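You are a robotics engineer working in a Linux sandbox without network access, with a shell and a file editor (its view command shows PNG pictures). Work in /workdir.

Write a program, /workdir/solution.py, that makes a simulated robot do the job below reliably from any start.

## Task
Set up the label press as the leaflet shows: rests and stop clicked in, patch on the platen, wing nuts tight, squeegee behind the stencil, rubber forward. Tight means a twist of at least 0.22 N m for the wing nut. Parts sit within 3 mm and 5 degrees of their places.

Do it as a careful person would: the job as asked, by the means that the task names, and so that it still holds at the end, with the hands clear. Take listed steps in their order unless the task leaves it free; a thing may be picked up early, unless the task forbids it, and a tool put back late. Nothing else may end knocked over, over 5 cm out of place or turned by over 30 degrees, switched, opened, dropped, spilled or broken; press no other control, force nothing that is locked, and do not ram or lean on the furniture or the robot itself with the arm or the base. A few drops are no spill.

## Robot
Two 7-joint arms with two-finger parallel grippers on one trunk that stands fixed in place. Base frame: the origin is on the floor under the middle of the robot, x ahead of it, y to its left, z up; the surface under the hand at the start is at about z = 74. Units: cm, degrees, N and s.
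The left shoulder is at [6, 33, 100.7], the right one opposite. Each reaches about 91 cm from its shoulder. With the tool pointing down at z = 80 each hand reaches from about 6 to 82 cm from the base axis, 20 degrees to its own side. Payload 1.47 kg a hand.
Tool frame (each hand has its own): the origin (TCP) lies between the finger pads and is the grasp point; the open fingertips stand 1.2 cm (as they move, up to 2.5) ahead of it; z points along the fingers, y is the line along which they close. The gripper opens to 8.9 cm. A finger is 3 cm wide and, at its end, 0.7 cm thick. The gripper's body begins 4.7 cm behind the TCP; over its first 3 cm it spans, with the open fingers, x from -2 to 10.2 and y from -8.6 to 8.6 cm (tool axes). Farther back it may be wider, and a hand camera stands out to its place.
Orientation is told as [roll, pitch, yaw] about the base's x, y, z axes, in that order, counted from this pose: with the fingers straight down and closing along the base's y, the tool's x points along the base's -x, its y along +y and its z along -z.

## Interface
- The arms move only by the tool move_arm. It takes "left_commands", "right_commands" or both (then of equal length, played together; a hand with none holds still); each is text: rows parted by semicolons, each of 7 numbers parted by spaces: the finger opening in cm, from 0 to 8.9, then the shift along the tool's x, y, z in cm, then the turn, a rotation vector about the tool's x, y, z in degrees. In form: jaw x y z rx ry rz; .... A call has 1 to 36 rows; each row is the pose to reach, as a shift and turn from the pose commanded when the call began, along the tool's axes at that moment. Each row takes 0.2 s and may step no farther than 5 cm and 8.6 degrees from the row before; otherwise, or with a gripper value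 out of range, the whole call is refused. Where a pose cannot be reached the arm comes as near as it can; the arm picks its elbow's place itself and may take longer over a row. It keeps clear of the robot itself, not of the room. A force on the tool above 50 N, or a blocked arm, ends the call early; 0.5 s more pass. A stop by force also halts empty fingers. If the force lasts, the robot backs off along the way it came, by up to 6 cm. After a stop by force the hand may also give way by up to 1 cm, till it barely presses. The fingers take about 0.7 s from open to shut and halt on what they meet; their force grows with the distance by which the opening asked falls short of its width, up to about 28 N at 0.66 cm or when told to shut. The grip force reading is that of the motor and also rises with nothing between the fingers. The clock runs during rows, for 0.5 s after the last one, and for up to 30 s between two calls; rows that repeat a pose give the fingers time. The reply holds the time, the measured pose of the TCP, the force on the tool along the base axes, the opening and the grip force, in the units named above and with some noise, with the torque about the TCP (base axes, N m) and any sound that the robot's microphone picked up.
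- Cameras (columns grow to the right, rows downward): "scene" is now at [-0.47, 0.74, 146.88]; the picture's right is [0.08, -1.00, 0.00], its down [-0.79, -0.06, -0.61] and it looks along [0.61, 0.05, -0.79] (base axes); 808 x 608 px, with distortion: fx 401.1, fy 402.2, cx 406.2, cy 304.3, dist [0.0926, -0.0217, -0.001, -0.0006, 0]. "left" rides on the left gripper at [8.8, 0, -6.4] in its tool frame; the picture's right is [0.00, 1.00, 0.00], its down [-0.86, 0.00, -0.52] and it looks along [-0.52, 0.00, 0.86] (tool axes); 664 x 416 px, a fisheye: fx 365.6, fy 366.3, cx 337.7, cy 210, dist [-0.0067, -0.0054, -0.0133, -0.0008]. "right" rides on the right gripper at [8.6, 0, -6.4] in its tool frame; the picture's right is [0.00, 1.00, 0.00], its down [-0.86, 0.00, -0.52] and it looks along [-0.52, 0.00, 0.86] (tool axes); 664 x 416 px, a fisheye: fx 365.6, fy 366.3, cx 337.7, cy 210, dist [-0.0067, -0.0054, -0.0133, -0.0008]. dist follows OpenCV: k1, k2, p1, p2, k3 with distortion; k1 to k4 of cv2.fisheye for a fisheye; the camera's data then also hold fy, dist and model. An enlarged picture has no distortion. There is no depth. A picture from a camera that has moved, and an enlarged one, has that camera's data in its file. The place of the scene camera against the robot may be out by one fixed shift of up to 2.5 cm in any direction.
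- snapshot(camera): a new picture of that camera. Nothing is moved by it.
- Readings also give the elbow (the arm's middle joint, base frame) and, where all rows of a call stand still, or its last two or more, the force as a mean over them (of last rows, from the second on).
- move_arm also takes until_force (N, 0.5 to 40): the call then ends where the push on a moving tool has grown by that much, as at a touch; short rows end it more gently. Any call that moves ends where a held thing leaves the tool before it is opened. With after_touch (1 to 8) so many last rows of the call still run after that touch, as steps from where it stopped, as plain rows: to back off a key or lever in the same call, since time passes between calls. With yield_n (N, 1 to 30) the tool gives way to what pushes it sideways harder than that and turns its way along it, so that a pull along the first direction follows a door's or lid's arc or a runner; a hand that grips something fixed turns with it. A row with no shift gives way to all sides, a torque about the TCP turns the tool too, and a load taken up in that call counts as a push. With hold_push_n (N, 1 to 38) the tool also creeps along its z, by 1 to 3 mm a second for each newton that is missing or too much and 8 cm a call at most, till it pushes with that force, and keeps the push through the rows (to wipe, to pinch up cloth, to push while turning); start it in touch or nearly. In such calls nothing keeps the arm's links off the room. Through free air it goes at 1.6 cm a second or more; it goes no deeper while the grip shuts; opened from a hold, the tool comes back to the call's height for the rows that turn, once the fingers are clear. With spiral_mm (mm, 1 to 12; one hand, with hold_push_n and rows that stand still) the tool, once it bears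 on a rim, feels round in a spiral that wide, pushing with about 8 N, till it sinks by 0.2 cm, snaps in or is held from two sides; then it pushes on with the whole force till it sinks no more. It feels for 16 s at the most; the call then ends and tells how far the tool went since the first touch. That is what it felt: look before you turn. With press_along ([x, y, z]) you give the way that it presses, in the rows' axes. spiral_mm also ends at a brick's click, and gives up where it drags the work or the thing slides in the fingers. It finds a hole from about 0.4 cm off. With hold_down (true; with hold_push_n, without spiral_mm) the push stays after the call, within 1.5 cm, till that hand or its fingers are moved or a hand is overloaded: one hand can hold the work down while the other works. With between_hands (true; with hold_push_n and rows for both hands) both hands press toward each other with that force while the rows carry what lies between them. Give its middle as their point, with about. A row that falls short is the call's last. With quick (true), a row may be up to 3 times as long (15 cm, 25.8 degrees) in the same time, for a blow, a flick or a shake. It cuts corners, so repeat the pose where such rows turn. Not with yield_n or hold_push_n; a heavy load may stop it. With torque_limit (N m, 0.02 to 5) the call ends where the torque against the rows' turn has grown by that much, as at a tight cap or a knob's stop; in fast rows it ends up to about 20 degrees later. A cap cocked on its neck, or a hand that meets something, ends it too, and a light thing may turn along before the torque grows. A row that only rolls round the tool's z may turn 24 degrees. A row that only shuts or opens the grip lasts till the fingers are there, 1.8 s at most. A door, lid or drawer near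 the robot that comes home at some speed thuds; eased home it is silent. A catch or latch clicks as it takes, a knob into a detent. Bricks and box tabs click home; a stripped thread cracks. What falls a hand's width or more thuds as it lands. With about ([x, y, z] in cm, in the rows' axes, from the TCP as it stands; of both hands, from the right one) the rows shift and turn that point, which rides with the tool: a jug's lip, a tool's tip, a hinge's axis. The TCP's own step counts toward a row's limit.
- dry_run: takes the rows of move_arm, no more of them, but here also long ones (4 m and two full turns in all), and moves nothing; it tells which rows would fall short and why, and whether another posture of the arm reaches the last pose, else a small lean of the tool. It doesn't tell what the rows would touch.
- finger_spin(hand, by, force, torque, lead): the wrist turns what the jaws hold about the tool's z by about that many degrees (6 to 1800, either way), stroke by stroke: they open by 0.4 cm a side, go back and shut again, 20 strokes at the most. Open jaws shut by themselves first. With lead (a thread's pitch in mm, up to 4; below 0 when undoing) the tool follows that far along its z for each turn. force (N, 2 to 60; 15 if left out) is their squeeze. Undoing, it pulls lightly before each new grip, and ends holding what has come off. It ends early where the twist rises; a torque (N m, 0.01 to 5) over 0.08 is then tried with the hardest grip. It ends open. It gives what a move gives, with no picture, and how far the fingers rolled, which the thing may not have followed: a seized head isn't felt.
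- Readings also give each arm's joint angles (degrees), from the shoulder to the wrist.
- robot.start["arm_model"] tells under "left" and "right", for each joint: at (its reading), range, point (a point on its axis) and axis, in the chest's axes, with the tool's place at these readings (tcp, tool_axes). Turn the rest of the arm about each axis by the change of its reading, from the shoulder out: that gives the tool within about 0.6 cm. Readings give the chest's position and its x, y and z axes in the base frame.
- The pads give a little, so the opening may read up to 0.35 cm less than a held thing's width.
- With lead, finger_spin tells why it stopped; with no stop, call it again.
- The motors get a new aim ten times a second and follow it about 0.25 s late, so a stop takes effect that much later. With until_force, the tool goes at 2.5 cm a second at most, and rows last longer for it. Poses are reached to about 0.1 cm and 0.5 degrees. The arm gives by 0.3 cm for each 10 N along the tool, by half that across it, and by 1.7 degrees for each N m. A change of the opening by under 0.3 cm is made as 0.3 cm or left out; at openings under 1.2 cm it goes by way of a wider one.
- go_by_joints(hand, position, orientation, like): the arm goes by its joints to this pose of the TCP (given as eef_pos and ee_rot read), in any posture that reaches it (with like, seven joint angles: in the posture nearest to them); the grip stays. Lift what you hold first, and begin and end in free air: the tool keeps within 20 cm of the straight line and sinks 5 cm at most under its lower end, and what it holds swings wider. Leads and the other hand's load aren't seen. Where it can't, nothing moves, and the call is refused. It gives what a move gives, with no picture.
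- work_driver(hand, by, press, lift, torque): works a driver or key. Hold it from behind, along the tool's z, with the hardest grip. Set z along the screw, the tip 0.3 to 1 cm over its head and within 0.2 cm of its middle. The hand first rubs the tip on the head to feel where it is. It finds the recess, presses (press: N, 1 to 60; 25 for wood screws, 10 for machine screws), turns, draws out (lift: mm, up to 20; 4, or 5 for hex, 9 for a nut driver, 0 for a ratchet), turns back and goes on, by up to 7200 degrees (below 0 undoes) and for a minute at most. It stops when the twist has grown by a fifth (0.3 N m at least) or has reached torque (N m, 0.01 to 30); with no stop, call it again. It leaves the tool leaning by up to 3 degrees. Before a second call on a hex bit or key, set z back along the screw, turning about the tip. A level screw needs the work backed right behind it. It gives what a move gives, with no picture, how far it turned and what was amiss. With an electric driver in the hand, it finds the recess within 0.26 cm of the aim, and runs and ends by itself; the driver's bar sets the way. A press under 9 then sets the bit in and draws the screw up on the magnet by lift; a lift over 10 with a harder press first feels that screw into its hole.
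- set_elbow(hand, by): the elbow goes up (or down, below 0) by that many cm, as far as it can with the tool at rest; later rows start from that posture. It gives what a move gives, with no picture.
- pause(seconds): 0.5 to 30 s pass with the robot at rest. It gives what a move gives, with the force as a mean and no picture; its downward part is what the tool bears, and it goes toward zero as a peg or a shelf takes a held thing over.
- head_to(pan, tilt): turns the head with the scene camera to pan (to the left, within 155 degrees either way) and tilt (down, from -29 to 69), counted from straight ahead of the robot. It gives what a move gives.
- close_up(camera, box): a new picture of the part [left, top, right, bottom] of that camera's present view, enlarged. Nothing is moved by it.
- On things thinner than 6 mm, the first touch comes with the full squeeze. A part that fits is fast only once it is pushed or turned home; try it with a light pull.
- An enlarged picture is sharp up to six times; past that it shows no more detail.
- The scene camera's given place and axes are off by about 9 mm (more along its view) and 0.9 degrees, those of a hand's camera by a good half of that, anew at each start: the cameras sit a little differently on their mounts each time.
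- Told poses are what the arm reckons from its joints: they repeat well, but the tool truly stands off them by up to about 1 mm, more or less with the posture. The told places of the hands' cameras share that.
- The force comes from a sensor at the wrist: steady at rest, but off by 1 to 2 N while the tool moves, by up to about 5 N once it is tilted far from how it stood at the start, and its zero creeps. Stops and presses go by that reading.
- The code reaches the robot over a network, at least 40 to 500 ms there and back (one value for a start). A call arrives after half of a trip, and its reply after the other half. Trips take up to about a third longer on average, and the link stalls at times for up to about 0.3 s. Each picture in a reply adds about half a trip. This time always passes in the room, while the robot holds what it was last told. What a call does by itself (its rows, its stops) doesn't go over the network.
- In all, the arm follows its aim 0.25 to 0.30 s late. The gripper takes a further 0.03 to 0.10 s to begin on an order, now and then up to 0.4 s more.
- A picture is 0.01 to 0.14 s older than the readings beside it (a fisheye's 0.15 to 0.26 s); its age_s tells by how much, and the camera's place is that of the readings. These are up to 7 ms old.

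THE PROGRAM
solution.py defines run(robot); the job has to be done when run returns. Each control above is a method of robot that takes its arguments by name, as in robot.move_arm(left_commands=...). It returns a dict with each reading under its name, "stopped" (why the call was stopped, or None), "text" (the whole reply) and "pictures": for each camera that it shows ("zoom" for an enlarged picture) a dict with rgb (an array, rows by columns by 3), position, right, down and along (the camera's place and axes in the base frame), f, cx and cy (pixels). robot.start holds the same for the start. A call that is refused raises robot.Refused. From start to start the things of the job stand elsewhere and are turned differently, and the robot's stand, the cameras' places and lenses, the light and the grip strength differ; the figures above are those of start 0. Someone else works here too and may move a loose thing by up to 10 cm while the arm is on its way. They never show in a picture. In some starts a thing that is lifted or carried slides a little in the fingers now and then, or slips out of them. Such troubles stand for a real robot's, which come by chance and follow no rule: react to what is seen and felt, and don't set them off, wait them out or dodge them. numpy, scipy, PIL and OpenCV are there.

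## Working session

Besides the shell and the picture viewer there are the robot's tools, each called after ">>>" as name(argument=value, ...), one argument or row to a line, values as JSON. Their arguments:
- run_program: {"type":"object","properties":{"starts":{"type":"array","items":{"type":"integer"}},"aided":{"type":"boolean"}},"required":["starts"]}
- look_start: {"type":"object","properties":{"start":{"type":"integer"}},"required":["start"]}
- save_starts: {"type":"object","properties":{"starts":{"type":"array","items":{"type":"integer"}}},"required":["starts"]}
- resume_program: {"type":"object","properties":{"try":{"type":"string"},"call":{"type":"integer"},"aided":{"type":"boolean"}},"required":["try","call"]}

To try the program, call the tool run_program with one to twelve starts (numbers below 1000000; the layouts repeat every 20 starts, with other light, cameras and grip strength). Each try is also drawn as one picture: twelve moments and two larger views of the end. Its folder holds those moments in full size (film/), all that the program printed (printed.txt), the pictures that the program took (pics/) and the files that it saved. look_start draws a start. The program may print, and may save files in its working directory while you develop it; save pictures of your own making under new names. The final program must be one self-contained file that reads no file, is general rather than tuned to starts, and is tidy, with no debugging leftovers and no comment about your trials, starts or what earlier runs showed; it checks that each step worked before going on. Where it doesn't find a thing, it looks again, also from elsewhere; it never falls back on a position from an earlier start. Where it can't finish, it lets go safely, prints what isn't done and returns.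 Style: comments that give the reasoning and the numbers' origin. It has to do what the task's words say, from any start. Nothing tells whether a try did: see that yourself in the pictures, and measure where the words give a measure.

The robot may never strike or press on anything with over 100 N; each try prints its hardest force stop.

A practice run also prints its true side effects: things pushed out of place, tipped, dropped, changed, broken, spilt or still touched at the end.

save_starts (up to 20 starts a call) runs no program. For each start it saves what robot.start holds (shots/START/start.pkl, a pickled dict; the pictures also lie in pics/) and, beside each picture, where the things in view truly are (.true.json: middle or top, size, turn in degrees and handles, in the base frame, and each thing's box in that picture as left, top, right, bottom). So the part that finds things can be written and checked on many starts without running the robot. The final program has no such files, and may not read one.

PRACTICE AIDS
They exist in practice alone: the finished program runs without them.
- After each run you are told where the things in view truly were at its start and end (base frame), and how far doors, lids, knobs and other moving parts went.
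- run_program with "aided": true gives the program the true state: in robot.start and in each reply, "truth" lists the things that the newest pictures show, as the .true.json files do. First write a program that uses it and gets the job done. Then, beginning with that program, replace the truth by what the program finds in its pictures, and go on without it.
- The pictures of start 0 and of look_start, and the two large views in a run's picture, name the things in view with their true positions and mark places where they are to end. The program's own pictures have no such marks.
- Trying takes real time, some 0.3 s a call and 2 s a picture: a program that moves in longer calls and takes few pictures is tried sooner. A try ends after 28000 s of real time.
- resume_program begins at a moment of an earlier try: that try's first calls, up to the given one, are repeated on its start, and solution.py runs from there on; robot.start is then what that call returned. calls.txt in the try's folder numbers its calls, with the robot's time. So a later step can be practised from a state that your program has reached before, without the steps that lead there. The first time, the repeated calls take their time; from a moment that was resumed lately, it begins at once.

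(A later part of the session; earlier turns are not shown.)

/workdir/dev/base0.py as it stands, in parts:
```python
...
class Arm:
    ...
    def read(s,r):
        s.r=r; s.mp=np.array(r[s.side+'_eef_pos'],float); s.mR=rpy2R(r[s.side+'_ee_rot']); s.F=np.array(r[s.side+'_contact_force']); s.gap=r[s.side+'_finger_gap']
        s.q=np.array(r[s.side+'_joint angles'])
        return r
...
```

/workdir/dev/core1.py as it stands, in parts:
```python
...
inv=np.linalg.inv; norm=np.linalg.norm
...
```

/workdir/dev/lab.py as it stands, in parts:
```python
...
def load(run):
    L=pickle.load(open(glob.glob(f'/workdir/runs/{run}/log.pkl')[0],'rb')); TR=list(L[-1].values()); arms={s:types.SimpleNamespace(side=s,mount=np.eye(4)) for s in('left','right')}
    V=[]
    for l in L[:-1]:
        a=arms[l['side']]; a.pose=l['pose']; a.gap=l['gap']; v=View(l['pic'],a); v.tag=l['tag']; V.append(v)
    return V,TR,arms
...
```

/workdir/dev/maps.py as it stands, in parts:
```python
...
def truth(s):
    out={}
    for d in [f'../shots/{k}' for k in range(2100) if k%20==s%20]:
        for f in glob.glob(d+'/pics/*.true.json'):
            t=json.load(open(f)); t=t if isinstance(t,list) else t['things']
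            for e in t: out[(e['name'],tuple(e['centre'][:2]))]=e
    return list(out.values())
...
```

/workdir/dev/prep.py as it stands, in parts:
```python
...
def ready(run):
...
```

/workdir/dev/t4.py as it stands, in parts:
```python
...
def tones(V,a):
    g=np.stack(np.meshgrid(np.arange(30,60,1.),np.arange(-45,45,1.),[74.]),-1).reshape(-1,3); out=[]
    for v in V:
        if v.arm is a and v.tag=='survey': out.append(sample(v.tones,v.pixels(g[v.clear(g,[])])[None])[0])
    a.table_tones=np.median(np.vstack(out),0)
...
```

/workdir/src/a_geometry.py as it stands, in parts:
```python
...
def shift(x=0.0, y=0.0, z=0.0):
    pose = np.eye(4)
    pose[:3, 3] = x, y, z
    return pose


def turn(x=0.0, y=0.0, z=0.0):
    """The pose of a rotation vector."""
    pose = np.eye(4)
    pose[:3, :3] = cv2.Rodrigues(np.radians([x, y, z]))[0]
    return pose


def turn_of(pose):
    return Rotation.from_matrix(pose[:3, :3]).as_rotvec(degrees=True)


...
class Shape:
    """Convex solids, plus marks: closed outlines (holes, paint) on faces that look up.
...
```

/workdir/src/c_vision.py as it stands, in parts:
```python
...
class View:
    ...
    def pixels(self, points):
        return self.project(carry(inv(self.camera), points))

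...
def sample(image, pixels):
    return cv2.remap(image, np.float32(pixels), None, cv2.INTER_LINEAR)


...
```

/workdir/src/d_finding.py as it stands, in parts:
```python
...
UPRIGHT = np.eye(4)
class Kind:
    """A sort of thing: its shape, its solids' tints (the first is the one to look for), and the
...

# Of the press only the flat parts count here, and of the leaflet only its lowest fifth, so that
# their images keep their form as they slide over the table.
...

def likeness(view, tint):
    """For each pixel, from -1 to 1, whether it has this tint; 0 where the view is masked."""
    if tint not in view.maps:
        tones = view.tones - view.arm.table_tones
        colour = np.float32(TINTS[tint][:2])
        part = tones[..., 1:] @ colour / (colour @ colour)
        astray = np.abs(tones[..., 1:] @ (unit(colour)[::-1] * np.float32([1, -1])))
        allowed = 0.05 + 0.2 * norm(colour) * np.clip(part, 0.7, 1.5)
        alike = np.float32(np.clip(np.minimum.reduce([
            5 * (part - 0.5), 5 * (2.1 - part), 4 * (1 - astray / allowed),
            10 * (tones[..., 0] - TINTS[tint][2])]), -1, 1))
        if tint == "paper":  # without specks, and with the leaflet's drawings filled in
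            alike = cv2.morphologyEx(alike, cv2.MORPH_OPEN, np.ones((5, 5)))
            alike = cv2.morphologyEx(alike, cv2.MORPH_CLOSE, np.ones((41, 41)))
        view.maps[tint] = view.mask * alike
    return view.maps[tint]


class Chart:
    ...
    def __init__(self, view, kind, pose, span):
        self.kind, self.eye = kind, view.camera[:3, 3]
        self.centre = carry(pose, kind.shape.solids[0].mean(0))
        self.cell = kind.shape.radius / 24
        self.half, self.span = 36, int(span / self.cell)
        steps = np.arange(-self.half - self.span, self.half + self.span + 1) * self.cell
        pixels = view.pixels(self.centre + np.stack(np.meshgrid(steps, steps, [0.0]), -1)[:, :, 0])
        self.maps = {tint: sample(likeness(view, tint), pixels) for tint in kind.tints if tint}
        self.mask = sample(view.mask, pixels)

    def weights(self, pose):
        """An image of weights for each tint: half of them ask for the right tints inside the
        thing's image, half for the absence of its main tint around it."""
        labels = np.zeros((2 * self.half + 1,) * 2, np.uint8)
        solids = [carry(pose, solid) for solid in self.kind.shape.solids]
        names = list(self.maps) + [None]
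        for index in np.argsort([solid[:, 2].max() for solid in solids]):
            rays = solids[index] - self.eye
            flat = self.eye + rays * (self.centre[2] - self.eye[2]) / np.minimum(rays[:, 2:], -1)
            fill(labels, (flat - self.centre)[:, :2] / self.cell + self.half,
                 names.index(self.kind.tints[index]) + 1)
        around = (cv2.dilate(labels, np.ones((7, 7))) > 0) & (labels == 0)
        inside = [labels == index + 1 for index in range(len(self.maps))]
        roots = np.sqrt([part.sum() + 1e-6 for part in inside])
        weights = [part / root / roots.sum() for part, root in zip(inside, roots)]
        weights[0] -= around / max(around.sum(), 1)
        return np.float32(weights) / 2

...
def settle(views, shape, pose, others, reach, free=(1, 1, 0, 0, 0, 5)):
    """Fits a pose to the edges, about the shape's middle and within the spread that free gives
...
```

```bash
cd /workdir/dev; for f in lab.py prep.py t1.py t4.py t5.py t6.py core1.py e4.py maps.py mont.py; do echo "#### $f"; cat $f; done
```

```text
#### lab.py
import glob,pickle,sys,time,types
for f in sorted(glob.glob('/workdir/src/[a-d]_*.py')): exec(compile(open(f).read(),f,'exec'))
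from mont import mont
np.set_printoptions(precision=2,suppress=True,linewidth=200)
def load(run):
    L=pickle.load(open(glob.glob(f'/workdir/runs/{run}/log.pkl')[0],'rb')); TR=list(L[-1].values()); arms={s:types.SimpleNamespace(side=s,mount=np.eye(4)) for s in('left','right')}
    V=[]
    for l in L[:-1]:
        a=arms[l['side']]; a.pose=l['pose']; a.gap=l['gap']; v=View(l['pic'],a); v.tag=l['tag']; V.append(v)
    return V,TR,arms
def draw(v,items,crop=None,im=None,size=None):
    im=(255*(v.rgb/255.)**.7).astype('uint8') if im is None else im; k=2; im=cv2.resize(im,None,fx=k,fy=k); U=[]
    for sh,T,o in items:
        s=v.edges(sh,T,o); u=v.pixels(carry(T,sh.points[s])); U.append(u)
        for p in u: cv2.circle(im,tuple(int(c) for c in (p*k+.5*(k-1))*4),5,(0,255,255),-1,16,2)
    if crop is not None:
        U=np.vstack(U)*k; c=(U.min(0)+U.max(0))/2; h=(U.max(0)-U.min(0)).max()/2+crop; im=cv2.getRectSubPix(im,(int(2*h),int(2*h)),tuple(map(float,c)))
    return im
def plate_pose(a): return shift(z=HINGE_HEIGHT)@turn(y=a)@shift(z=-HINGE_HEIGHT)
RUNS=['010_start%d'%k for k in (100,101,102,103,104,106,109,110,112,113,114,116)]
#### prep.py
from t1 import *
from maps import truth
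KIND={'white platen':'platen','black patch':'patch','orange spacer':'spacer','violet label screen':'screen','clamp bar':'bar','label squeegee':'squeegee','red screen rest':'rest','yellow side stop':'stop','wing nut':'nut','stop holder':'holder','patch rest':'patch rest'}
def true_pose(e):
    k=KIND[e['name']]; c=e['centre']
    if e['tilt']>45:
        if k=='nut': return shift(*c)@turn(z=e['yaw'])@turn(x=90)@turn(z=90)@shift(z=-1.15)
        return shift(*c)@turn(z=e['yaw'])@turn(y=90)@shift(z=-1.85)
    return shift(*c[:2],e['foot_top_z'][0])@turn(z=e['yaw']+(90 if k=='screen' else -90))
def ready(run):
    V,TR,arms=load(run); f=f'/tmp/cal_{run}.pkl'
    try: C=pickle.load(open(f,'rb'))
    except Exception:
        piv=[e for e in TR if 'pivot' in e][0]['pivot']; C={}
        for s,a in arms.items(): P,q=calib(V,a,shift(piv[0],piv[1],74)); C[s]=(a.mount,P)
        pickle.dump(C,open(f,'wb'))
    for s,a in arms.items(): a.mount,a.press=C[s]
    T={(e['name'],round(e['centre'][0]),round(e['centre'][1])):e for e in truth(int(run.split('start')[1]))+TR}
    things=[(KIND[e['name']],true_pose(e)) for e in T.values() if e['name'] in KIND]
    leaf=[shift(*e['centre'][:2],74)@turn(z=e['yaw']+90)@shift(x=-9.65) for e in T.values() if 'leaf' in e['name']]
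    return V,things,arms,(leaf[0] if leaf else None)
def mask(v,solid,T,er=1):
    m=np.zeros(v.rgb.shape[:2],np.uint8); cv2.fillConvexPoly(m,cv2.convexHull(np.int32(v.pixels(carry(T,solid))*8)),1,8,3)
    return cv2.erode(m,np.ones((2*er+1,2*er+1),np.uint8))>0
if __name__=='__main__':
    D={}
    for run in ['009_start17']+RUNS:
        V,things,arms,leaf=ready(run)
        for s,a in arms.items():
            ref=[]
            for v in V:
                if v.arm is not a or v.tag=='press': continue
                hm=np.zeros(v.rgb.shape[:2],bool)
                for so in hand_solids(8.9)[:7]: hm|=cv2.dilate(np.uint8(mask(v,so,v.hand,0)),np.ones((9,9)))>0
                tm=mask(v,box((30,62),45,(74,74.01)),np.eye(4))&~hm&~mask(v,PRESS.solids[0],a.press) if v.tag=='survey' else None
                if tm is not None:
                    t=np.median(v.tones[tm],0); ref.append(t)
                    D.setdefault('table',[]).append((run,s,v.tag,v.tones[tm][::200]-t))
                    bm=mask(v,box((-23,-6),12,(1.8,1.81)),a.press)&~hm
                    if bm.sum()>500: D.setdefault('board',[]).append((run,s,v.tag,v.tones[bm][::50]-t))
                    if leaf is not None:
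                        bm=mask(v,LEAFLET.solids[0],leaf,3)&~hm
                        if bm.sum()>500: D.setdefault('leaf',[]).append((run,s,v.tag,v.tones[bm][::200]-t))
                t=np.mean(ref,0)
                for k,T in things:
                    c=carry(T,SHAPES[k].middle)[None]
                    if not v.clear(c,[],1.5)[0] or norm(c-v.camera[:3,3])>55 or k=='patch rest': continue
                    for nm,i in {'squeegee':[('rubber',0),('handle',1)],'screen':[('mesh',0),('frame',1)],'platen':[('platen',0),('rib',1)],'nut':[('nut',0),('nut',1)]}.get(k,[(k,0)]):
                        m=mask(v,SHAPES[k].solids[i],T)&~hm
                        if nm=='rubber': m&=~mask(v,SHAPES[k].solids[1],T,0)
                        if nm=='mesh':
                            for so in SHAPES[k].solids[1:]: m&=~mask(v,so,T,0)
                        if m.sum()>10: x=v.tones[m]-t; D.setdefault(nm,[]).append((run,s,v.tag,x[::max(1,len(x)//60)]))
            print(run,s,np.mean(ref,0),np.std(ref,0))
    pickle.dump(D,open('/tmp/colours.pkl','wb'))
    for k,l in D.items():
        med=np.array([np.median(x[3],0) for x in l]); print(k.ljust(8),len(l),'min',med.min(0),'p10',np.percentile(med,10,0),'med',np.median(med,0),'p90',np.percentile(med,90,0),'max',med.max(0))
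#### t1.py
from lab import *
def calib(V,arm,P,fingers=True,reach=.6,tip=0):
    vs=[v for v in V if v.arm is arm and v.tag in('press','survey')]; pads=pad_outline(8.88)
    for reach in (reach,.1):
        def mk(v): return lambda x: inv(v.camera@nudge(x[:6]))@P@nudge([*x[6:9],0,0,x[9]])
        def mf(v): return lambda x: inv(v.camera@nudge(x[:6]))@v.hand@shift(z=tip)
        S=[(v,PRESS,mk(v),[(PLATE,P@plate_pose(70))]) for v in vs]
        if fingers: S+=[(v,pads,mf(v),None) for v in vs]
        x,q=align(S,[.6,.6,.6,.7,.7,.7,1,1,1,2],reach)
        arm.mount=arm.mount@nudge(x[:6]); P=P@nudge([*x[6:9],0,0,x[9]])
    return P,q
if __name__=='__main__':
  R={'left':[],'right':[]}
  for run in ['009_start17']+RUNS:
    V,TR,arms=load(run); piv=[e for e in TR if 'pivot' in e][0]['pivot']
    for s,a in arms.items():
        t=time.time(); P,q=calib(V,a,shift(piv[0],piv[1],74),True)
        e=[]
        for v in V:
            if v.arm is a and v.tag in('press','survey'):
                x,_=align([(v,PRESS,lambda x:inv(v.camera)@P@shift(x=-12)@nudge([*x[:2],0,0,0,x[2]])@shift(x=12),[(PLATE,P@plate_pose(70))])],[1,1,1],.1); e.append(x)
        e=np.array(e)
        print(run,s[0],a.mount[:3,3],turn_of(a.mount),P[:3,3]-(piv[0],piv[1],74),turn_of(P)[2].round(2),round(q,2),'res',abs(e).max(0))
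        R[s].append([*P[:3,3]-(piv[0],piv[1],74),turn_of(P)[2]])
  for s in R: print(s,np.mean(R[s],0),np.std(R[s],0))
#### t4.py
from prep import *
def tones(V,a):
    g=np.stack(np.meshgrid(np.arange(30,60,1.),np.arange(-45,45,1.),[74.]),-1).reshape(-1,3); out=[]
    for v in V:
        if v.arm is a and v.tag=='survey': out.append(sample(v.tones,v.pixels(g[v.clear(g,[])])[None])[0])
    a.table_tones=np.median(np.vstack(out),0)
def err(k,T,things):
    c=carry(T,SHAPES[k].middle); o=[(norm(carry(U,SHAPES[k].middle)-c),U) for kk,U in things if kk==k]; d,U=min(o,key=lambda x:x[0])
    a=norm(turn_of(inv(U)@T)); a2=norm(turn_of(inv(U)@T@turn(z=180)))
    if k in('rest','stop','spacer'): a=np.degrees(np.arccos(np.clip(U[:3,2]@T[:3,2],-1,1)))
    elif k not in('screen','squeegee'): a=min(a,a2)
    return d,a
if __name__=='__main__':
  ST={}
  for run in (['009_start17']+RUNS)[int(sys.argv[1]):int(sys.argv[2])]:
    V,things,arms,leaf=ready(run); t=time.time()
    for a in arms.values(): tones(V,a)
    for iv,v in enumerate(V):
        if v.tag=='press' or run.startswith('009') and v.tag!='survey': continue
        cov=[(PRESS,v.arm.press),(PLATE,v.arm.press@plate_pose(70))]+([(LEAFLET,leaf)] if leaf is not None else [])
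        m=open_pixels(v,cov)
        for k,K in KINDS.items():
            for p in blobs(v,K,75,m):
                if not(15<p[0]<90 and abs(p[1])<70) or norm(p-v.camera[:3,3])>58: continue
                sc,T=match(v,K,(*p[:2],74),1+.5*K.shape.radius,m,cov[:2])
                if T is None: continue
                d,a=err(k,T,things); ST.setdefault(k,[]).append((sc,d,a,v.tag=='survey',run,iv,p[:2]))
    print(run,round(time.time()-t,1),flush=True)
  pickle.dump(ST,open('/tmp/st.pkl','wb'))
  for k,l in ST.items():
    for sv in (True,False):
        g=[x for x in l if x[3]==sv and x[1]<.7 and x[2]<12]; b=sorted([x for x in l if x[3]==sv and not(x[1]<.7 and x[2]<12)],key=lambda x:-x[0])
        if g: print(k.ljust(8),'S' if sv else 'C',len(g),'score',np.percentile([x[0] for x in g],[0,10,50]),'d',np.percentile([x[1] for x in g],[50,90,100]),'a',np.percentile([x[2] for x in g],[50,100]).round(1),'bad',len(b),[(round(x[0],2),round(float(x[1]),1),int(x[2]),x[4][-3:],x[5]) for x in b[:4]])
#### t5.py
from t4 import *
ST={}
for run in (['009_start17']+RUNS)[int(sys.argv[1]):int(sys.argv[2])]:
    V,things,arms,leaf=ready(run); t=time.time()
    for a in arms.values(): tones(V,a)
    S=[v for v in V if v.tag=='survey']; P=arms['left'].press
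    for a in arms.values():
        m=a.mount; a.mount=np.eye(4); vs=[v for v in S if v.arm is a]
        r=rank(vs,PRESS_KIND,[p for v in vs for p in guesses(v,PRESS_KIND,v.pixels([48,5,75.8]),74,25)],[],3); a.mount=m
        print(' press',[(round(float(s),2),(inv(P)@T)[:2,3],turn_of(inv(P)@T)[2].round()) for s,T in r],end='')
    r=rank(S,LEAFLET_KIND,[p for v in S for p in guesses(v,LEAFLET_KIND,v.pixels(carry(P,[10,0,2.5])),74,22)],[],3)
    T,q=settle(S,LEAFLET,r[0][1],[],1.)
    print(' leaf',[round(float(s),2) for s,T in r],(inv(leaf)@T)[:2,3],turn_of(inv(leaf)@T)[2].round(1),round(q,2),round(time.time()-t,1))
    for v in S: v.cover([(LEAFLET,T)])
    cov=[(PRESS,P),(PLATE,P@plate_pose(70))]; al=[]
    for k,K in KINDS.items():
        G=[p for v in S for b in blobs(v,K,74) for p in guesses(v,K,b,74,1+.5*K.shape.radius)]
        G=[p for p in G if 15<p[0,3]<90 and abs(p[1,3])<70 and PRESS.distance(carry(inv(P)@p,K.shape.middle[None]))>.5]
        r=rank(S,K,G,cov,8); n=sum(kk==k for kk,_ in things); got=[]
        for sc,T in r:
            d,a=err(k,T,things); good=d<.5 and a<10
            if good and any(norm(T[:3,3]-g)<3 for g in got): continue
            if good: got.append(T[:3,3])
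            ST.setdefault(k,[]).append((round(float(sc),2),good,round(float(d),2),round(float(a)),run[-3:]))
        if len(got)<n: print('MISSING',k)
    print(run,round(time.time()-t,1),flush=True)
for k,l in ST.items():
    g=[x for x in l if x[1]]; b=sorted([x for x in l if not x[1]],key=lambda x:-x[0])
    print(k.ljust(8),len(g),'score',np.percentile([x[0] for x in g],[0,10,50]),'d',max(x[2] for x in g),'a',max(x[3] for x in g),'bad',[x[:1]+x[2:] for x in b[:5]])
#### t6.py
from t4 import *
ims=[]
for run in (['009_start17']+RUNS):
    V,things,arms,leaf=ready(run); t=time.time()
    for a in arms.values(): tones(V,a)
    S=[v for v in V if v.tag=='survey']; P=arms['left'].press
    G=[p for v in S for p in guesses(v,LEAFLET_KIND,v.pixels(carry(P,[10,0,2.5])),74,22)]
    r=rank(S,LEAFLET_KIND,G,[],3)
    if not r: print(run,'none',len(G)); ims+=[S[0].rgb,np.uint8(127+127*likeness(S[0],'paper'))]; continue
    T,q=settle(S,LEAFLET,r[0][1],[],1.)
    print(run,' leaf',[round(float(s),2) for s,T in r],(inv(leaf)@r[0][1])[:2,3],(inv(leaf)@T)[:2,3],turn_of(inv(leaf)@T)[2].round(1),round(q,2),round(time.time()-t,1))
    if run[-3:] in('t17','102','109'): ims+=[draw(S[0],[(LEAFLET,leaf,[])]),np.uint8(127+127*likeness(S[0],'paper'))]
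mont(ims[:6],cols=6,size=320)
#### core1.py
import cv2, pickle, sys
import numpy as np
from scipy.optimize import least_squares
from scipy.spatial import ConvexHull
from scipy.spatial.transform import Rotation
np.set_printoptions(precision=2,suppress=True,linewidth=200)
def shift(x=0.0, y=0.0, z=0.0):
    T = np.eye(4); T[:3, 3] = x, y, z
    return T
def turn(x=0.0, y=0.0, z=0.0):
    T = np.eye(4); T[:3, :3] = cv2.Rodrigues(np.radians([x, y, z]))[0]
    return T
def turn_of(T): return Rotation.from_matrix(T[:3, :3]).as_rotvec(degrees=True)
def carry(T, P): return np.asarray(P, float) @ T[:3, :3].T + T[:3, 3]
inv=np.linalg.inv; norm=np.linalg.norm
DOWN=np.diag([-1.,1,-1,1])
EYE=np.array([8.6,0,-6.4]); GAZE=np.array([-.518,0,.855])
def wrap(a): return (a+180)%360-180
class Arm:
    def __init__(s,robot,side):
        s.robot,s.side=robot,side; s.sign=1 if side=='right' else -1
        s.m=robot.start['arm_model'][side]; s.chest=np.array(robot.start['chest position'])
        s.shoulder=s.chest+s.m['point'][0]; s.lim=np.array(s.m['range'])+[6,-6]
        s.jaw=8.9; s.note(robot.start)
    def note(s,r):
        s.r=r; s.pose=shift(*r[s.side+'_eef_pos']); s.pose[:3,:3]=Rotation.from_euler('xyz',r[s.side+'_ee_rot'],degrees=True).as_matrix()@DOWN[:3,:3]
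        s.q=np.array(r[s.side+'_joint angles']); s.gap=r[s.side+'_finger_gap']; s.force=np.array(r[s.side+'_contact_force'])
        return r
    def chain(s,q):
        T=shift(*s.chest); P=[];A=[]
        for a,p,d in zip(s.m['axis'],s.m['point'],q-s.m['at']):
            P.append(carry(T,p)); A.append(T[:3,:3]@a)
            S=turn(*np.multiply(a,d)); S[:3,3]=p-S[:3,:3]@p; T=T@S
        E=shift(*s.m['tcp']); E[:3,:3]=np.transpose(s.m['tool_axes'])
        return T@E,np.array(P),np.array(A)
    def azimuth(s,p): return np.degrees(np.arctan2(p[1]-s.shoulder[1],p[0]-s.shoulder[0]))
    def twist(s,T):
        M=T[:3,:3]@DOWN[:3,:3]; yaw=np.degrees(np.arctan2(M[1,0]-M[0,1],M[0,0]+M[1,1]))
        return wrap(s.sign*(s.azimuth(T[:3,3])-yaw)-180)
    def ik(s,T,seed=None):
        q=np.array([s.sign*s.azimuth(T[:3,3]),5,0,105,0,75,s.twist(T)]) if seed is None else np.array(seed)
        for _ in range(60):
            q=np.clip(q,*s.lim.T); now,P,A=s.chain(q)
            e=np.r_[T[:3,3]-now[:3,3],20*np.radians(turn_of(T@inv(now)))]
            if norm(e)<.02: return q
            J=np.vstack([np.cross(A,now[:3,3]-P).T,20*A.T])
            for _ in range(2):
                d=np.degrees(J.T@np.linalg.solve(J@J.T+np.eye(6),e))
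                J[:,(q<=s.lim[:,0])&(d<0)|(q>=s.lim[:,1])&(d>0)]=0
            q=q+d*min(1,20/max(abs(d)))
        return None
    def jump(s,T):
        q=s.ik(T)
        if q is None: print('no ik',T[:3,3]); return False
        rpy=Rotation.from_matrix((T@DOWN)[:3,:3]).as_euler('xyz',degrees=True); t=s.r['time_s']; q0=s.q
        try: s.note(s.robot.go_by_joints(hand=s.side,position=T[:3,3].tolist(),orientation=rpy.tolist(),like=q.tolist()))
        except s.robot.Refused as e: print('refused',e); return False
        print('jump',s.side,'dq',abs(s.q-q0).round(),'dt',round(s.r['time_s']-t,1),'like',q.round(),'got',s.q.round(),'err',s.pose[:3,3]-T[:3,3])
        return True
    def play(s,poses,jaw=None,**kw):
        s.jaw=s.jaw if jaw is None else jaw
        for i in range(0,len(poses),20):
            B=inv(s.pose)
            rows='; '.join(' '.join('%.3f'%v for v in (s.jaw,*(B@T)[:3,3],*turn_of(B@T))) for T in poses[i:i+20])
            r=s.note(s.robot.move_arm(**{s.side+'_commands':rows},**kw))
            if r['stopped']: break
        return r
    def line(s,T,jaw=None,step=4,ang=7.5,hold=0,**kw):
        w=turn_of(inv(s.pose)@T); d=T[:3,3]-s.pose[:3,3]
        n=int(max(norm(d)/step,norm(w)/ang))+1
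        return s.play([shift(*d*k/n)@s.pose@turn(*w*k/n) for k in range(1,n+1)]+[T]*hold,jaw,**kw)
    def travel(s,T,z=95):
        if s.pose[2,3]<z-1: s.line(shift(z=z-s.pose[2,3])@s.pose)
        up=max(0,z-T[2,3])
        if not s.jump(shift(z=up)@T): return False
        if up>0: s.line(T,hold=1)
        else: s.note(s.robot.pause(seconds=.5))
        return True
    def view_pose(s,P,dist,tw,pitch):
        T=shift(*P)@turn(z=s.azimuth(P)-s.sign*tw)@turn(y=pitch)@DOWN
        return T@shift(*-(EYE+dist*GAZE))
    def show(s,tag=''):
        print(tag,s.side,'t',s.r['time_s'],s.pose[:3,3],s.r[s.side+'_ee_rot'],'F',s.force,'M',s.r[s.side+'_wrist_torque'],'gap',s.gap,s.r[s.side+'_grasp_force'],'q',s.q.round(),'stop',s.r['stopped'],flush=True)
LOG=[]
def shoot(A,tag,half,uv=(337.7,210)):
    u,v=uv; r=A.robot.close_up(camera=A.side,box=[int(max(0,u-half)),int(max(0,v-half)),int(min(664,u+half)),int(min(416,v+half))])
    LOG.append(dict(side=A.side,tag=tag,pic=r['pictures']['zoom'],pose=A.pose.copy(),q=A.q.copy(),gap=A.gap)); return r
def dump(name='log.pkl'): pickle.dump(LOG,open(name,'wb'))
#### e4.py
def run(robot):
    sys.stdout=open('log.txt','w')
    L=Arm(robot,'left'); R=Arm(robot,'right'); TR={}
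    def snap(A,tag,half):
        r=shoot(A,tag,half)
        for e in r.get('truth',[]): TR[(e['name'],round(e['centre'][0]),round(e['centre'][1]))]=e
    def park(A): A.travel(shift(28,-42*A.sign,100)@turn(z=-45*A.sign)@DOWN)
    for A,B in((R,L),(L,R)):
        park(B)
        for x,y,tw in ((40,6,50),(40,32,15),(58,28,15)):
            A.travel(shift(x,-y*A.sign,106)@turn(z=A.azimuth((x,-y*A.sign))-A.sign*tw)@DOWN); snap(A,'survey',272)
        piv=[e for e in TR.values() if 'pivot' in e][0]['pivot']
        for tw,pitch,dist,dx in ((20,0,28,-13),(110,10,26,-14),(200,0,26,-17),(290,10,26,-14)):
            if A.travel(A.view_pose((piv[0]+dx,piv[1],76),dist,tw,pitch),z=90): snap(A,'press',220)
        for e in list(TR.values()):
            c=e['centre']
            if 'size' not in e or 'leaf' in e['name'] or 'patch rest' in e['name'] or 'holder' in e['name'] or (c[1]>piv[1])!=(A is L): continue
            s=max(e['size']); dist=max(20,1.25*s)
            if np.random.rand()<.4: continue
            if A.travel(A.view_pose(c,dist,np.random.uniform(10,80),0),z=90): snap(A,e['name'],200)
    LOG.append(TR); dump()
#### maps.py
import json,glob,numpy as np,cv2
from mont import mont
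def truth(s):
    out={}
    for d in [f'../shots/{k}' for k in range(2100) if k%20==s%20]:
        for f in glob.glob(d+'/pics/*.true.json'):
            t=json.load(open(f)); t=t if isinstance(t,list) else t['things']
            for e in t: out[(e['name'],tuple(e['centre'][:2]))]=e
    return list(out.values())
if __name__=='__main__':
  ims=[]
  C={'white':(200,200,200),'black':(0,0,0),'orange':(255,120,0),'violet':(120,60,200),'clamp':(90,90,90),'label':(0,150,0),'red':(255,0,0),'yellow':(200,200,0),'wing':(150,110,0),'patch':(180,140,90),'stop':(180,140,90)}
  for s in range(20):
    im=np.full((320,480,3),255,np.uint8); k=3.7
    px=lambda p:(int(240-p[1]*k),int(320-(p[0]-12)*k))
    for sy in (33,-33): cv2.circle(im,px((6,sy)),int(70*k),(200,230,255),1)
    T=truth(s)
    for e in T:
        if 'pivot' in e:
            x,y,_=e['pivot']; cv2.rectangle(im,px((x+3,y+13)),px((x-23.5,y-13)),(0,0,255),1); continue
        c=np.array(e['centre'][:2]); a=np.radians(e['yaw']); R=np.array([[np.cos(a),-np.sin(a)],[np.sin(a),np.cos(a)]])
        P=[c+R@(np.array(v)*e['size'][:2]/2) for v in((1,1),(1,-1),(-1,-1),(-1,1))]
        col=C.get(e['name'].split()[0],(255,0,255))
        cv2.polylines(im,[np.array([px(p) for p in P])],True,col,2 if e['tilt']<45 else 1)
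        if e['tilt']>45 : cv2.circle(im,px(c),14,(255,0,255),1)
        if e['name'].startswith(('violet','label')): cv2.line(im,px(c),px(c+R@[0,6]),col,1)
    cv2.putText(im,f'{s} n={len(T)}',(4,16),0,.6,(0,0,0),1); cv2.rectangle(im,(0,0),(479,319),(0,0,0),1)
    ims.append(im)
  mont(ims,cols=4,size=480)
#### mont.py
import sys,glob
from PIL import Image
def mont(fs,out='/tmp/m0.png',cols=4,size=480):
    ims=[Image.open(f).convert('RGB') if isinstance(f,str) else Image.fromarray(f) for f in fs]
    ims=[i.resize((size,int(size*i.height/i.width)),Image.LANCZOS) if i.width!=size else i for i in ims]
    h=max(i.height for i in ims); rows=(len(ims)+cols-1)//cols
    W=Image.new('RGB',(cols*size,rows*h))
    for j,i in enumerate(ims): W.paste(i,((j%cols)*size,(j//cols)*h))
    W.save(out)
if __name__=='__main__':
    mont(sys.argv[3:],cols=int(sys.argv[1]),size=int(sys.argv[2]))
```

```bash
cd /workdir; ls start0/pics runs/002_start2/pics shots | head -80; nproc; free -g
```

```text
runs/002_start2/pics:
000_left.json
000_left.png
000_right.json
000_right.png
000_scene.json
000_scene.png
005_scene.json
005_scene.png
006_zoom.json
006_zoom.png
007_zoom.json
007_zoom.png
008_zoom.json
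008_zoom.png
009_zoom.json
009_zoom.png
010_zoom.json
010_zoom.png
011_zoom.json
011_zoom.png
012_zoom.json
012_zoom.png
013_zoom.json
013_zoom.png
014_zoom.json
014_zoom.png
015_zoom.json
015_zoom.png

shots:
0
1
10
1005
1017
105
11
12
125
13
137
14
15
16
17
18
19
2
20
2003
2012
21
22
23
25
3
37
4
45
5
57
6
65
7
8
9

start0/pics:
000_left.json
000_left.png
000_right.json
000_right.png
000_scene.json
000_scene.png
2
               total        used        free      shared  buff/cache   available
Mem:               3           0           3           0           0           3
Swap:              0           0           0
```

View /workdir/start0/pics/000_scene.png

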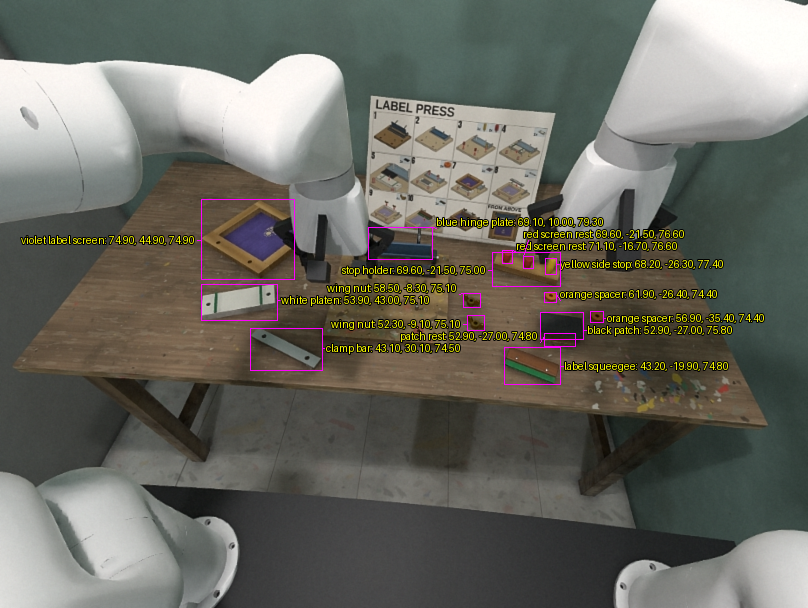

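```bash
cd /workdir/dev; python -c "
from maps import *
for s in range(20):
    T=truth(s); p=[e for e in T if 'pivot' in e][0]['pivot']; l=[e for e in T if 'leaf' in e['name']]
    print(s,p,[ (np.round(np.array(e['centre'][:2])-p[:2],1).tolist(),e['yaw']) for e in l])
"; python maps.py
```

```text
0 [69.6, 10.0, 77.3] []
1 [64.6, 15.0, 77.3] []
2 [54.6, 10.0, 77.3] [([21.7, 6.7], -87.0)]
3 [59.6, 5.0, 77.3] [([22.6, -2.1], -89.0)]
4 [59.6, 0.0, 77.3] [([20.8, -7.9], -80.0)]
5 [54.6, 5.0, 77.3] [([17.6, -13.0], -82.0)]
6 [59.6, 5.0, 77.3] [([14.0, -5.5], -91.0)]
7 [54.6, 5.0, 77.3] [([17.0, -7.7], -89.0)]
8 [59.6, 0.0, 77.3] [([20.3, 7.3], -89.0)]
9 [59.6, 5.0, 77.3] []
10 [54.6, 15.0, 77.3] [([18.2, -7.2], -87.0)]
11 [59.6, 0.0, 77.3] []
12 [54.6, -5.0, 77.3] [([19.0, -10.9], -82.0)]
13 [54.6, 5.0, 77.3] [([19.8, -1.0], -96.0)]
14 [54.6, 0.0, 77.3] [([18.3, -4.3], -106.0)]
15 [54.6, 5.0, 77.3] [([18.3, -3.7], -82.0)]
16 [59.6, 10.0, 77.3] [([14.4, -1.6], -87.0)]
17 [64.6, 0.0, 77.3] []
18 [54.6, 5.0, 77.3] []
19 [54.6, 0.0, 77.3] [([16.7, -10.0], -92.0)]
```

```bash
cd /workdir; python - <<'E'
import re
s=open('src/d_finding.py').read()
a=s.index("# Of the press only"); b=s.index("def likeness")
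s=s[:a]+'''# Of the press only the flat parts count here, so that its image keeps its form as it slides.
PRESS_KIND = Kind(Shape(PRESS.solids[:2] + [rod(1.05, BOARD_TOP, 1.9, *socket) for socket
                                            in RED_SOCKETS + [YELLOW_SOCKET]], step=2),
                  ["board", "grey", "red", "red", "yellow"], [(UPRIGHT, 360)])


'''+s[b:]
s=s.replace("for tint in kind.tints if tint}","for tint in kind.tints}").replace("names = list(self.maps) + [None]","names = list(self.maps)")
s+='''

def find_leaflet(views, press):
    """The leaflet's pose behind the press, and the share of its edges found. It is sought as the
    place where there is paper just inside its lower and side edges, and none just outside."""
    def on_sheet(across, up):
        return 0.585 * up, across, 0.811 * up

    pairs = np.array([(on_sheet(y, 1.5), (-1.5, y, 0)) for y in range(-18, 19, 4)]
                     + [(on_sheet(19.5 * side, up), on_sheet(22.5 * side, up))
                        for side in (-1, 1) for up in range(2, 20, 3)])
    poses = np.array([press @ shift(x, y) @ turn(z=yaw) for x, y, yaw in itertools.product(
        np.arange(0, 26, 1.5), np.arange(-27, 28, 1.5), range(-36, 37, 4))])
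    points = np.einsum("nij,kj->nki", poses[:, :3, :3], pairs.reshape(-1, 3)) + poses[:, None, :3, 3]
    scores = 0
    for view in views:
        paper = sample(likeness(view, "paper"), view.pixels(points))
        inside, outside = paper[:, 0::2], paper[:, 1::2]
        scores = scores + ((inside - outside) * np.abs(inside * outside)).sum(1)
    return settle(views, LEAFLET, poses[np.argmax(scores)], [], 0.8)
'''
open('src/d_finding.py','w').write(s)
E
cat > dev/t6.py <<'E'
from t4 import *
ims=[]
for run in (['009_start17']+RUNS):
    V,things,arms,leaf=ready(run); t=time.time()
    for a in arms.values(): tones(V,a)
    S=[v for v in V if v.tag=='survey']; P=arms['left'].press
    T,q=find_leaflet(S,P)
    print(run,' leaf',(inv(leaf)@T)[:2,3],turn_of(inv(leaf)@T)[2].round(1),round(q,2),round(time.time()-t,1), (inv(P)@leaf)[:2,3],turn_of(inv(P)@leaf)[2].round())
E
cd dev; python t6.py
```

```text
009_start17  leaf [ 0.22 -0.16] 0.3 0.62 1.0 [ 7.57 -9.76] -9.0
010_start100  leaf [0.44 0.18] -0.5 0.69 0.9 [ 10.33 -11.19] -6.0
010_start101  leaf [0.38 0.2 ] 0.2 0.73 0.8 [ 11.29 -10.39] -10.0
010_start102  leaf [0.13 0.43] -0.4 0.56 0.8 [12.18  6.19] 3.0
010_start103  leaf [ 0.25 -0.14] 0.1 0.7 0.8 [13.03 -2.22] 1.0
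010_start104  leaf [ 0.16 -0.69] -0.4 0.67 0.9 [11.34 -9.61] 10.0
010_start106  leaf [ 0.29 -0.36] 0.2 0.49 0.9 [ 4.41 -5.31] -1.0
010_start109  leaf [0.36 0.26] 0.1 0.65 0.8 [13.28  7.77] 2.0
010_start110  leaf [0.1  0.02] -0.1 0.65 0.9 [ 8.7  -7.64] 3.0
010_start112  leaf [ 0.22 -0.33] -0.0 0.55 0.8 [  9.5  -12.22] 8.0
010_start113  leaf [0.12 0.2 ] 0.0 0.73 0.6 [10.26 -0.04] -6.0
010_start114  leaf [-0.05  0.3 ] 0.3 0.58 0.8 [ 9.1  -1.69] -16.0
010_start116  leaf [0.25 0.21] -0.4 0.63 0.7 [ 4.81 -2.17] 3.0
```

```bash
cd /workdir; python - <<'E'
import pickle,numpy as np
s=pickle.load(open('shots/0/start.pkl','rb'))
print([k for k in s]); print(s['arm_model']['right']); print(s['text'][:1500])
import glob
for f in sorted(glob.glob('shots/*/start.pkl'))[:40:3]:
    s=pickle.load(open(f,'rb')); print(f,s['left_eef_pos'],s['right_eef_pos'],s['left_ee_rot'],s['right_ee_rot'],s['chest position'],s['left_finger_gap'])
E
cat runs/010_start100/log.txt | head -20; tail -5 runs/010_start100/calls.txt
```

```text
['stopped', 'text', 'time_s', 'left_eef_pos', 'left_ee_rot', 'left_contact_force', 'left_wrist_torque', 'left_finger_gap', 'left_grasp_force', 'left_joint angles', 'left_elbow', 'right_eef_pos', 'right_ee_rot', 'right_contact_force', 'right_wrist_torque', 'right_finger_gap', 'right_grasp_force', 'right_joint angles', 'right_elbow', 'chest position', 'chest axes', 'head pan, tilt', 'pictures', 'arm_model']
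{'at': [82.58, -28.23, -48.05, 117.27, -20.75, 82.96, -139.11], 'range': [[-175.0, 175.0], [-116.0, 118.0], [-175.0, 175.0], [-3.0, 181.0], [-175.0, 175.0], [-95.0, 178.0], [-175.0, 175.0]], 'point': [[6.0, -33.0, 0.0], [6.0, -33.0, 0.0], [4.21, -46.74, 25.82], [8.48, -44.18, 27.48], [36.68, -23.46, 30.47], [36.68, -23.46, 30.47], [42.43, -18.49, 20.77]], 'axis': [[0.0, 0.0, 1.0], [-0.9916, 0.1291, 0.0], [-0.0611, -0.469, 0.8811], [-0.5783, 0.7361, 0.3517], [0.7511, 0.6487, -0.1226], [-0.6536, 0.7568, 0.0002], [-0.0002, 0.0, -1.0]], 'slides': [False, False, False, False, False, False, False], 'tcp': [42.42, -18.49, 5.79], 'tool_axes': [[-1.0, 0.0014, 0.0002], [0.0014, 1.0, 0.0], [-0.0002, 0.0, -1.0]]}
time_s: 0.0
left_eef_pos: [43.51, 15.81, 100.1]
left_ee_rot: [-0.1, 0.0, 0.0]
left_contact_force: [0.0, 0.0, 0.0]
left_wrist_torque: [0.0, 0.0, 0.0]
left_finger_gap: 8.88
left_grasp_force: 0.0
left_joint angles: [39.4, -12.5, -13.6, 124.2, -3.1, 67.9, -152.7]
left_elbow: [5.69, 34.8, 130.39]
right_eef_pos: [42.42, -18.49, 106.51]
right_ee_rot: [0.0, 0.0, -0.1]
right_contact_force: [0.0, 0.0, 0.0]
right_wrist_torque: [0.0, 0.0, 0.0]
right_finger_gap: 8.88
right_grasp_force: 0.1
right_joint angles: [82.6, -28.2, -48.1, 117.3, -20.7, 83.0, -139.1]
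right_elbow: [8.51, -44.21, 128.21]
chest position: [0.02, -0.01, 100.71]
chest axes: [[1.0, -0.0002, 0.0], [0.0002, 1.0, 0.0], [0.0, 0.0, 1.0]]
head pan, tilt: [4.4, 52.5]
shots/0/start.pkl [43.51, 15.81, 100.1] [42.42, -18.49, 106.51] [-0.1, 0.0, 0.0] [0.0, 0.0, -0.1] [0.02, -0.01, 100.71] 8.88
shots/1005/start.pkl [35.41, 16.74, 109.89] [41.36, -20.73, 105.4] [0.0, 0.0, -0.1] [0.0, -0.1, 0.0] [-0.01, 0.01, 100.71] 8.87
shots/11/start.pkl [37.51, 10.97, 107.43] [47.84, -34.2, 102.3] [0.0, 0.0, -0.1] [0.0, 0.0, 0.0] [-0.01, -0.01, 100.71] 8.87
shots/13/start.pkl [42.44, 18.49, 104.56] [41.98, -19.51, 105.81] [0.0, 0.0, 0.0] [0.0, -0.1, 0.0] [0.0, 0.0, 100.69] 8.87
shots/15/start.pkl [42.51, 18.37, 100.49] [42.01, -19.47, 102.33] [0.0, 0.0, 0.0] [-0.1, 0.0, 0.0] [-0.0, -0.0, 100.69] 8.88
shots/18/start.pkl [37.88, 9.82, 106.17] [38.43, -25.79, 110.22] [0.0, -0.1, 0.0] [0.0, -0.1, -0.1] [0.0, -0.02, 100.7] 8.89
shots/20/start.pkl [36.24, 14.91, 110.1] [40.6, -22.16, 110.19] [0.1, -0.1, 0.0] [0.0, 0.0, 0.0] [-0.02, 0.0, 100.71] 8.87
shots/21/start.pkl [34.69, 18.26, 110.1] [44.68, -12.13, 105.06] [0.2, 0.1, 0.1] [0.0, 0.0, 0.0] [-0.01, 0.0, 100.7] 8.88
shots/25/start.pkl [43.53, 15.7, 103.43] [42.94, -17.13, 105.71] [0.0, 0.0, 0.0] [-0.2, 0.0, 0.0] [0.01, 0.02, 100.7] 8.88
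shots/4/start.pkl [44.85, 11.41, 102.35] [40.1, -23.07, 108.28] [0.0, 0.0, 0.0] [0.0, -0.1, -0.2] [-0.0, -0.01, 100.7] 8.88
shots/57/start.pkl [38.65, 6.24, 109.78] [40.54, -22.44, 105.71] [-0.1, 0.0, -0.1] [0.1, -0.1, 0.0] [-0.01, 0.0, 100.69] 8.88
shots/7/start.pkl [48.47, 10.87, 101.85] [41.75, -33.29, 102.98] [0.0, 0.0, 0.0] [0.0, 0.0, 0.0] [-0.01, -0.01, 100.71] 8.88
jump left dq [76. 40. 25. 37.  3.  3.  7.] dt 2.4 like [ -22.  -50.   -0.  151.   -0.   79. -157.] got [ -19.  -50.   -2.  151.   -2.   79. -156.] err [-0.03  0.06 -0.06]
jump right dq [36. 33. 43. 16. 27.  9.  9.] dt 5.4 like [  38.   -9.    0.  111.   -0.   78. -130.] got [  38.   -9.    0.  111.   -0.   77. -130.] err [ 0.    0.1  -0.09]
jump right dq [35. 19.  2. 16.  1.  2. 34.] dt 2.1 like [   2.  -27.    0.  127.   -0.   80. -165.] got [   4.  -27.   -2.  128.   -1.   80. -164.] err [-0.05 -0.02 -0.03]
jump right dq [ 2. 36.  1. 36.  1.  1.  1.] dt 2.0 like [   5.    9.    0.   91.   -0.   80. -165.] got [   6.    9.   -1.   91.    0.   80. -165.] err [0.   0.01 0.02]
jump right dq [34. 20.  3.  8.  1. 12.  8.] dt 2.7 like [  42.   29.   -0.   84.   -0.   68. -158.] got [  40.   29.    2.   84.   -1.   68. -158.] err [ 0.06 -0.14 -0.02]
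jump right dq [ 0. 10.  4. 13. 12.  0. 82.] dt 3.6 like [ 39.  39.   0.  70.  10.  68. -75.] got [ 40.  39.  -1.  70.  11.  68. -76.] err [ 0.   -0.04 -0.02]
jump right dq [ 1. 10.  0. 16. 10. 10. 94.] dt 3.0 like [41. 48. -0. 55.  0. 77. 19.] got [42. 48. -1. 54.  1. 78. 18.] err [-0.02  0.04 -0.03]
jump right dq [ 2.  5.  0.  8. 10.  1. 95.] dt 3.1 like [ 43.  43.  -0.  62.  -9.  79. 114.] got [ 43.  43.  -1.  62.  -9.  79. 114.] err [-0.    0.01 -0.01]
jump right dq [ 36.  41.   2.  64.   9.  27. 280.] dt 6.8 like [   8.    2.    0.  126.   -0.   52. -166.] got [   7.    2.    0.  126.   -0.   52. -166.] err [-0.05  0.    0.  ]
jump right dq [ 3. 18.  3. 24.  0.  6. 49.] dt 1.9 like [   8.   20.    0.  103.   -0.   58. -118.] got [  10.   20.   -2.  102.    1.   58. -118.] err [ 0.02 -0.02 -0.05]
jump right dq [12. 31.  1. 37.  0.  6.  8.] dt 1.7 like [  21.  -11.    0.  141.   -0.   51. -125.] got [  22.  -11.   -0.  141.    0.   50. -126.] err [-0.05 -0.05 -0.02]
jump right dq [ 5. 55.  2. 76.  2. 21. 18.] dt 2.4 like [  15.   44.   -0.   65.    0.   71. -107.] got [  17.   44.   -2.   65.    2.   71. -108.] err [ 0.05 -0.04 -0.01]
jump right dq [ 9. 33.  4. 50.  2. 17. 55.] dt 2.8 like [  28.   11.    0.  115.   -0.   54. -163.] got [  26.   11.    2.  116.   -0.   54. -162.] err [ 0.03 -0.01 -0.04]
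jump right dq [44. 57.  5. 40.  1. 17.  7.] dt 2.1 like [ -22.  -50.    0.  151.   -0.   79. -157.] got [ -19.  -50.   -2.  151.   -2.   79. -156.] err [-0.02 -0.03  0.01]
jump left dq [56. 41.  4. 40.  2.  1. 25.] dt 61.4 like [  38.   -9.   -0.  111.   -0.   78. -130.] got [  37.   -9.    2.  111.    0.   78. -130.] err [ 0.02 -0.18 -0.03]
jump left dq [33. 18.  3. 16.  1.  2. 34.] dt 2.7 like [   2.  -27.   -0.  127.   -0.   80. -165.] got [   4.  -27.   -2.  127.   -1.   80. -164.] err [ 0.08 -0.03 -0.01]
jump left dq [ 2. 36.  1. 36.  1.  1.  1.] dt 2.7 like [   6.    9.    0.   91.   -0.   80. -165.] got [   6.    9.   -1.   91.    0.   80. -165.] err [-0.05  0.09  0.  ]
jump left dq [19.  1.  3. 22.  0. 21.  8.] dt 2.4 like [  27.    8.    0.  113.   -0.   59. -158.] got [  25.    8.    2.  113.   -0.   59. -157.] err [0.02 0.06 0.01]
jump left dq [ 2.  8.  5.  8. 13.  3. 79.] dt 2.8 like [ 24.  16.  -0. 105.  12.  56. -78.] got [ 26.  16.  -3. 106.  12.  56. -78.] err [0.02 0.11 0.01]
jump left dq [ 2.  5.  3.  7. 12.  5. 96.] dt 3.8 like [25. 21.  0. 98. -0. 61. 18.] got [25. 21. -0. 98.  0. 61. 18.] err [-0.01 -0.01 -0.04]
72 102.7 s move_arm
73 102.8 s close_up
74 106.4 s go_by_joints
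75 107.7 s move_arm
76 107.9 s close_up
```

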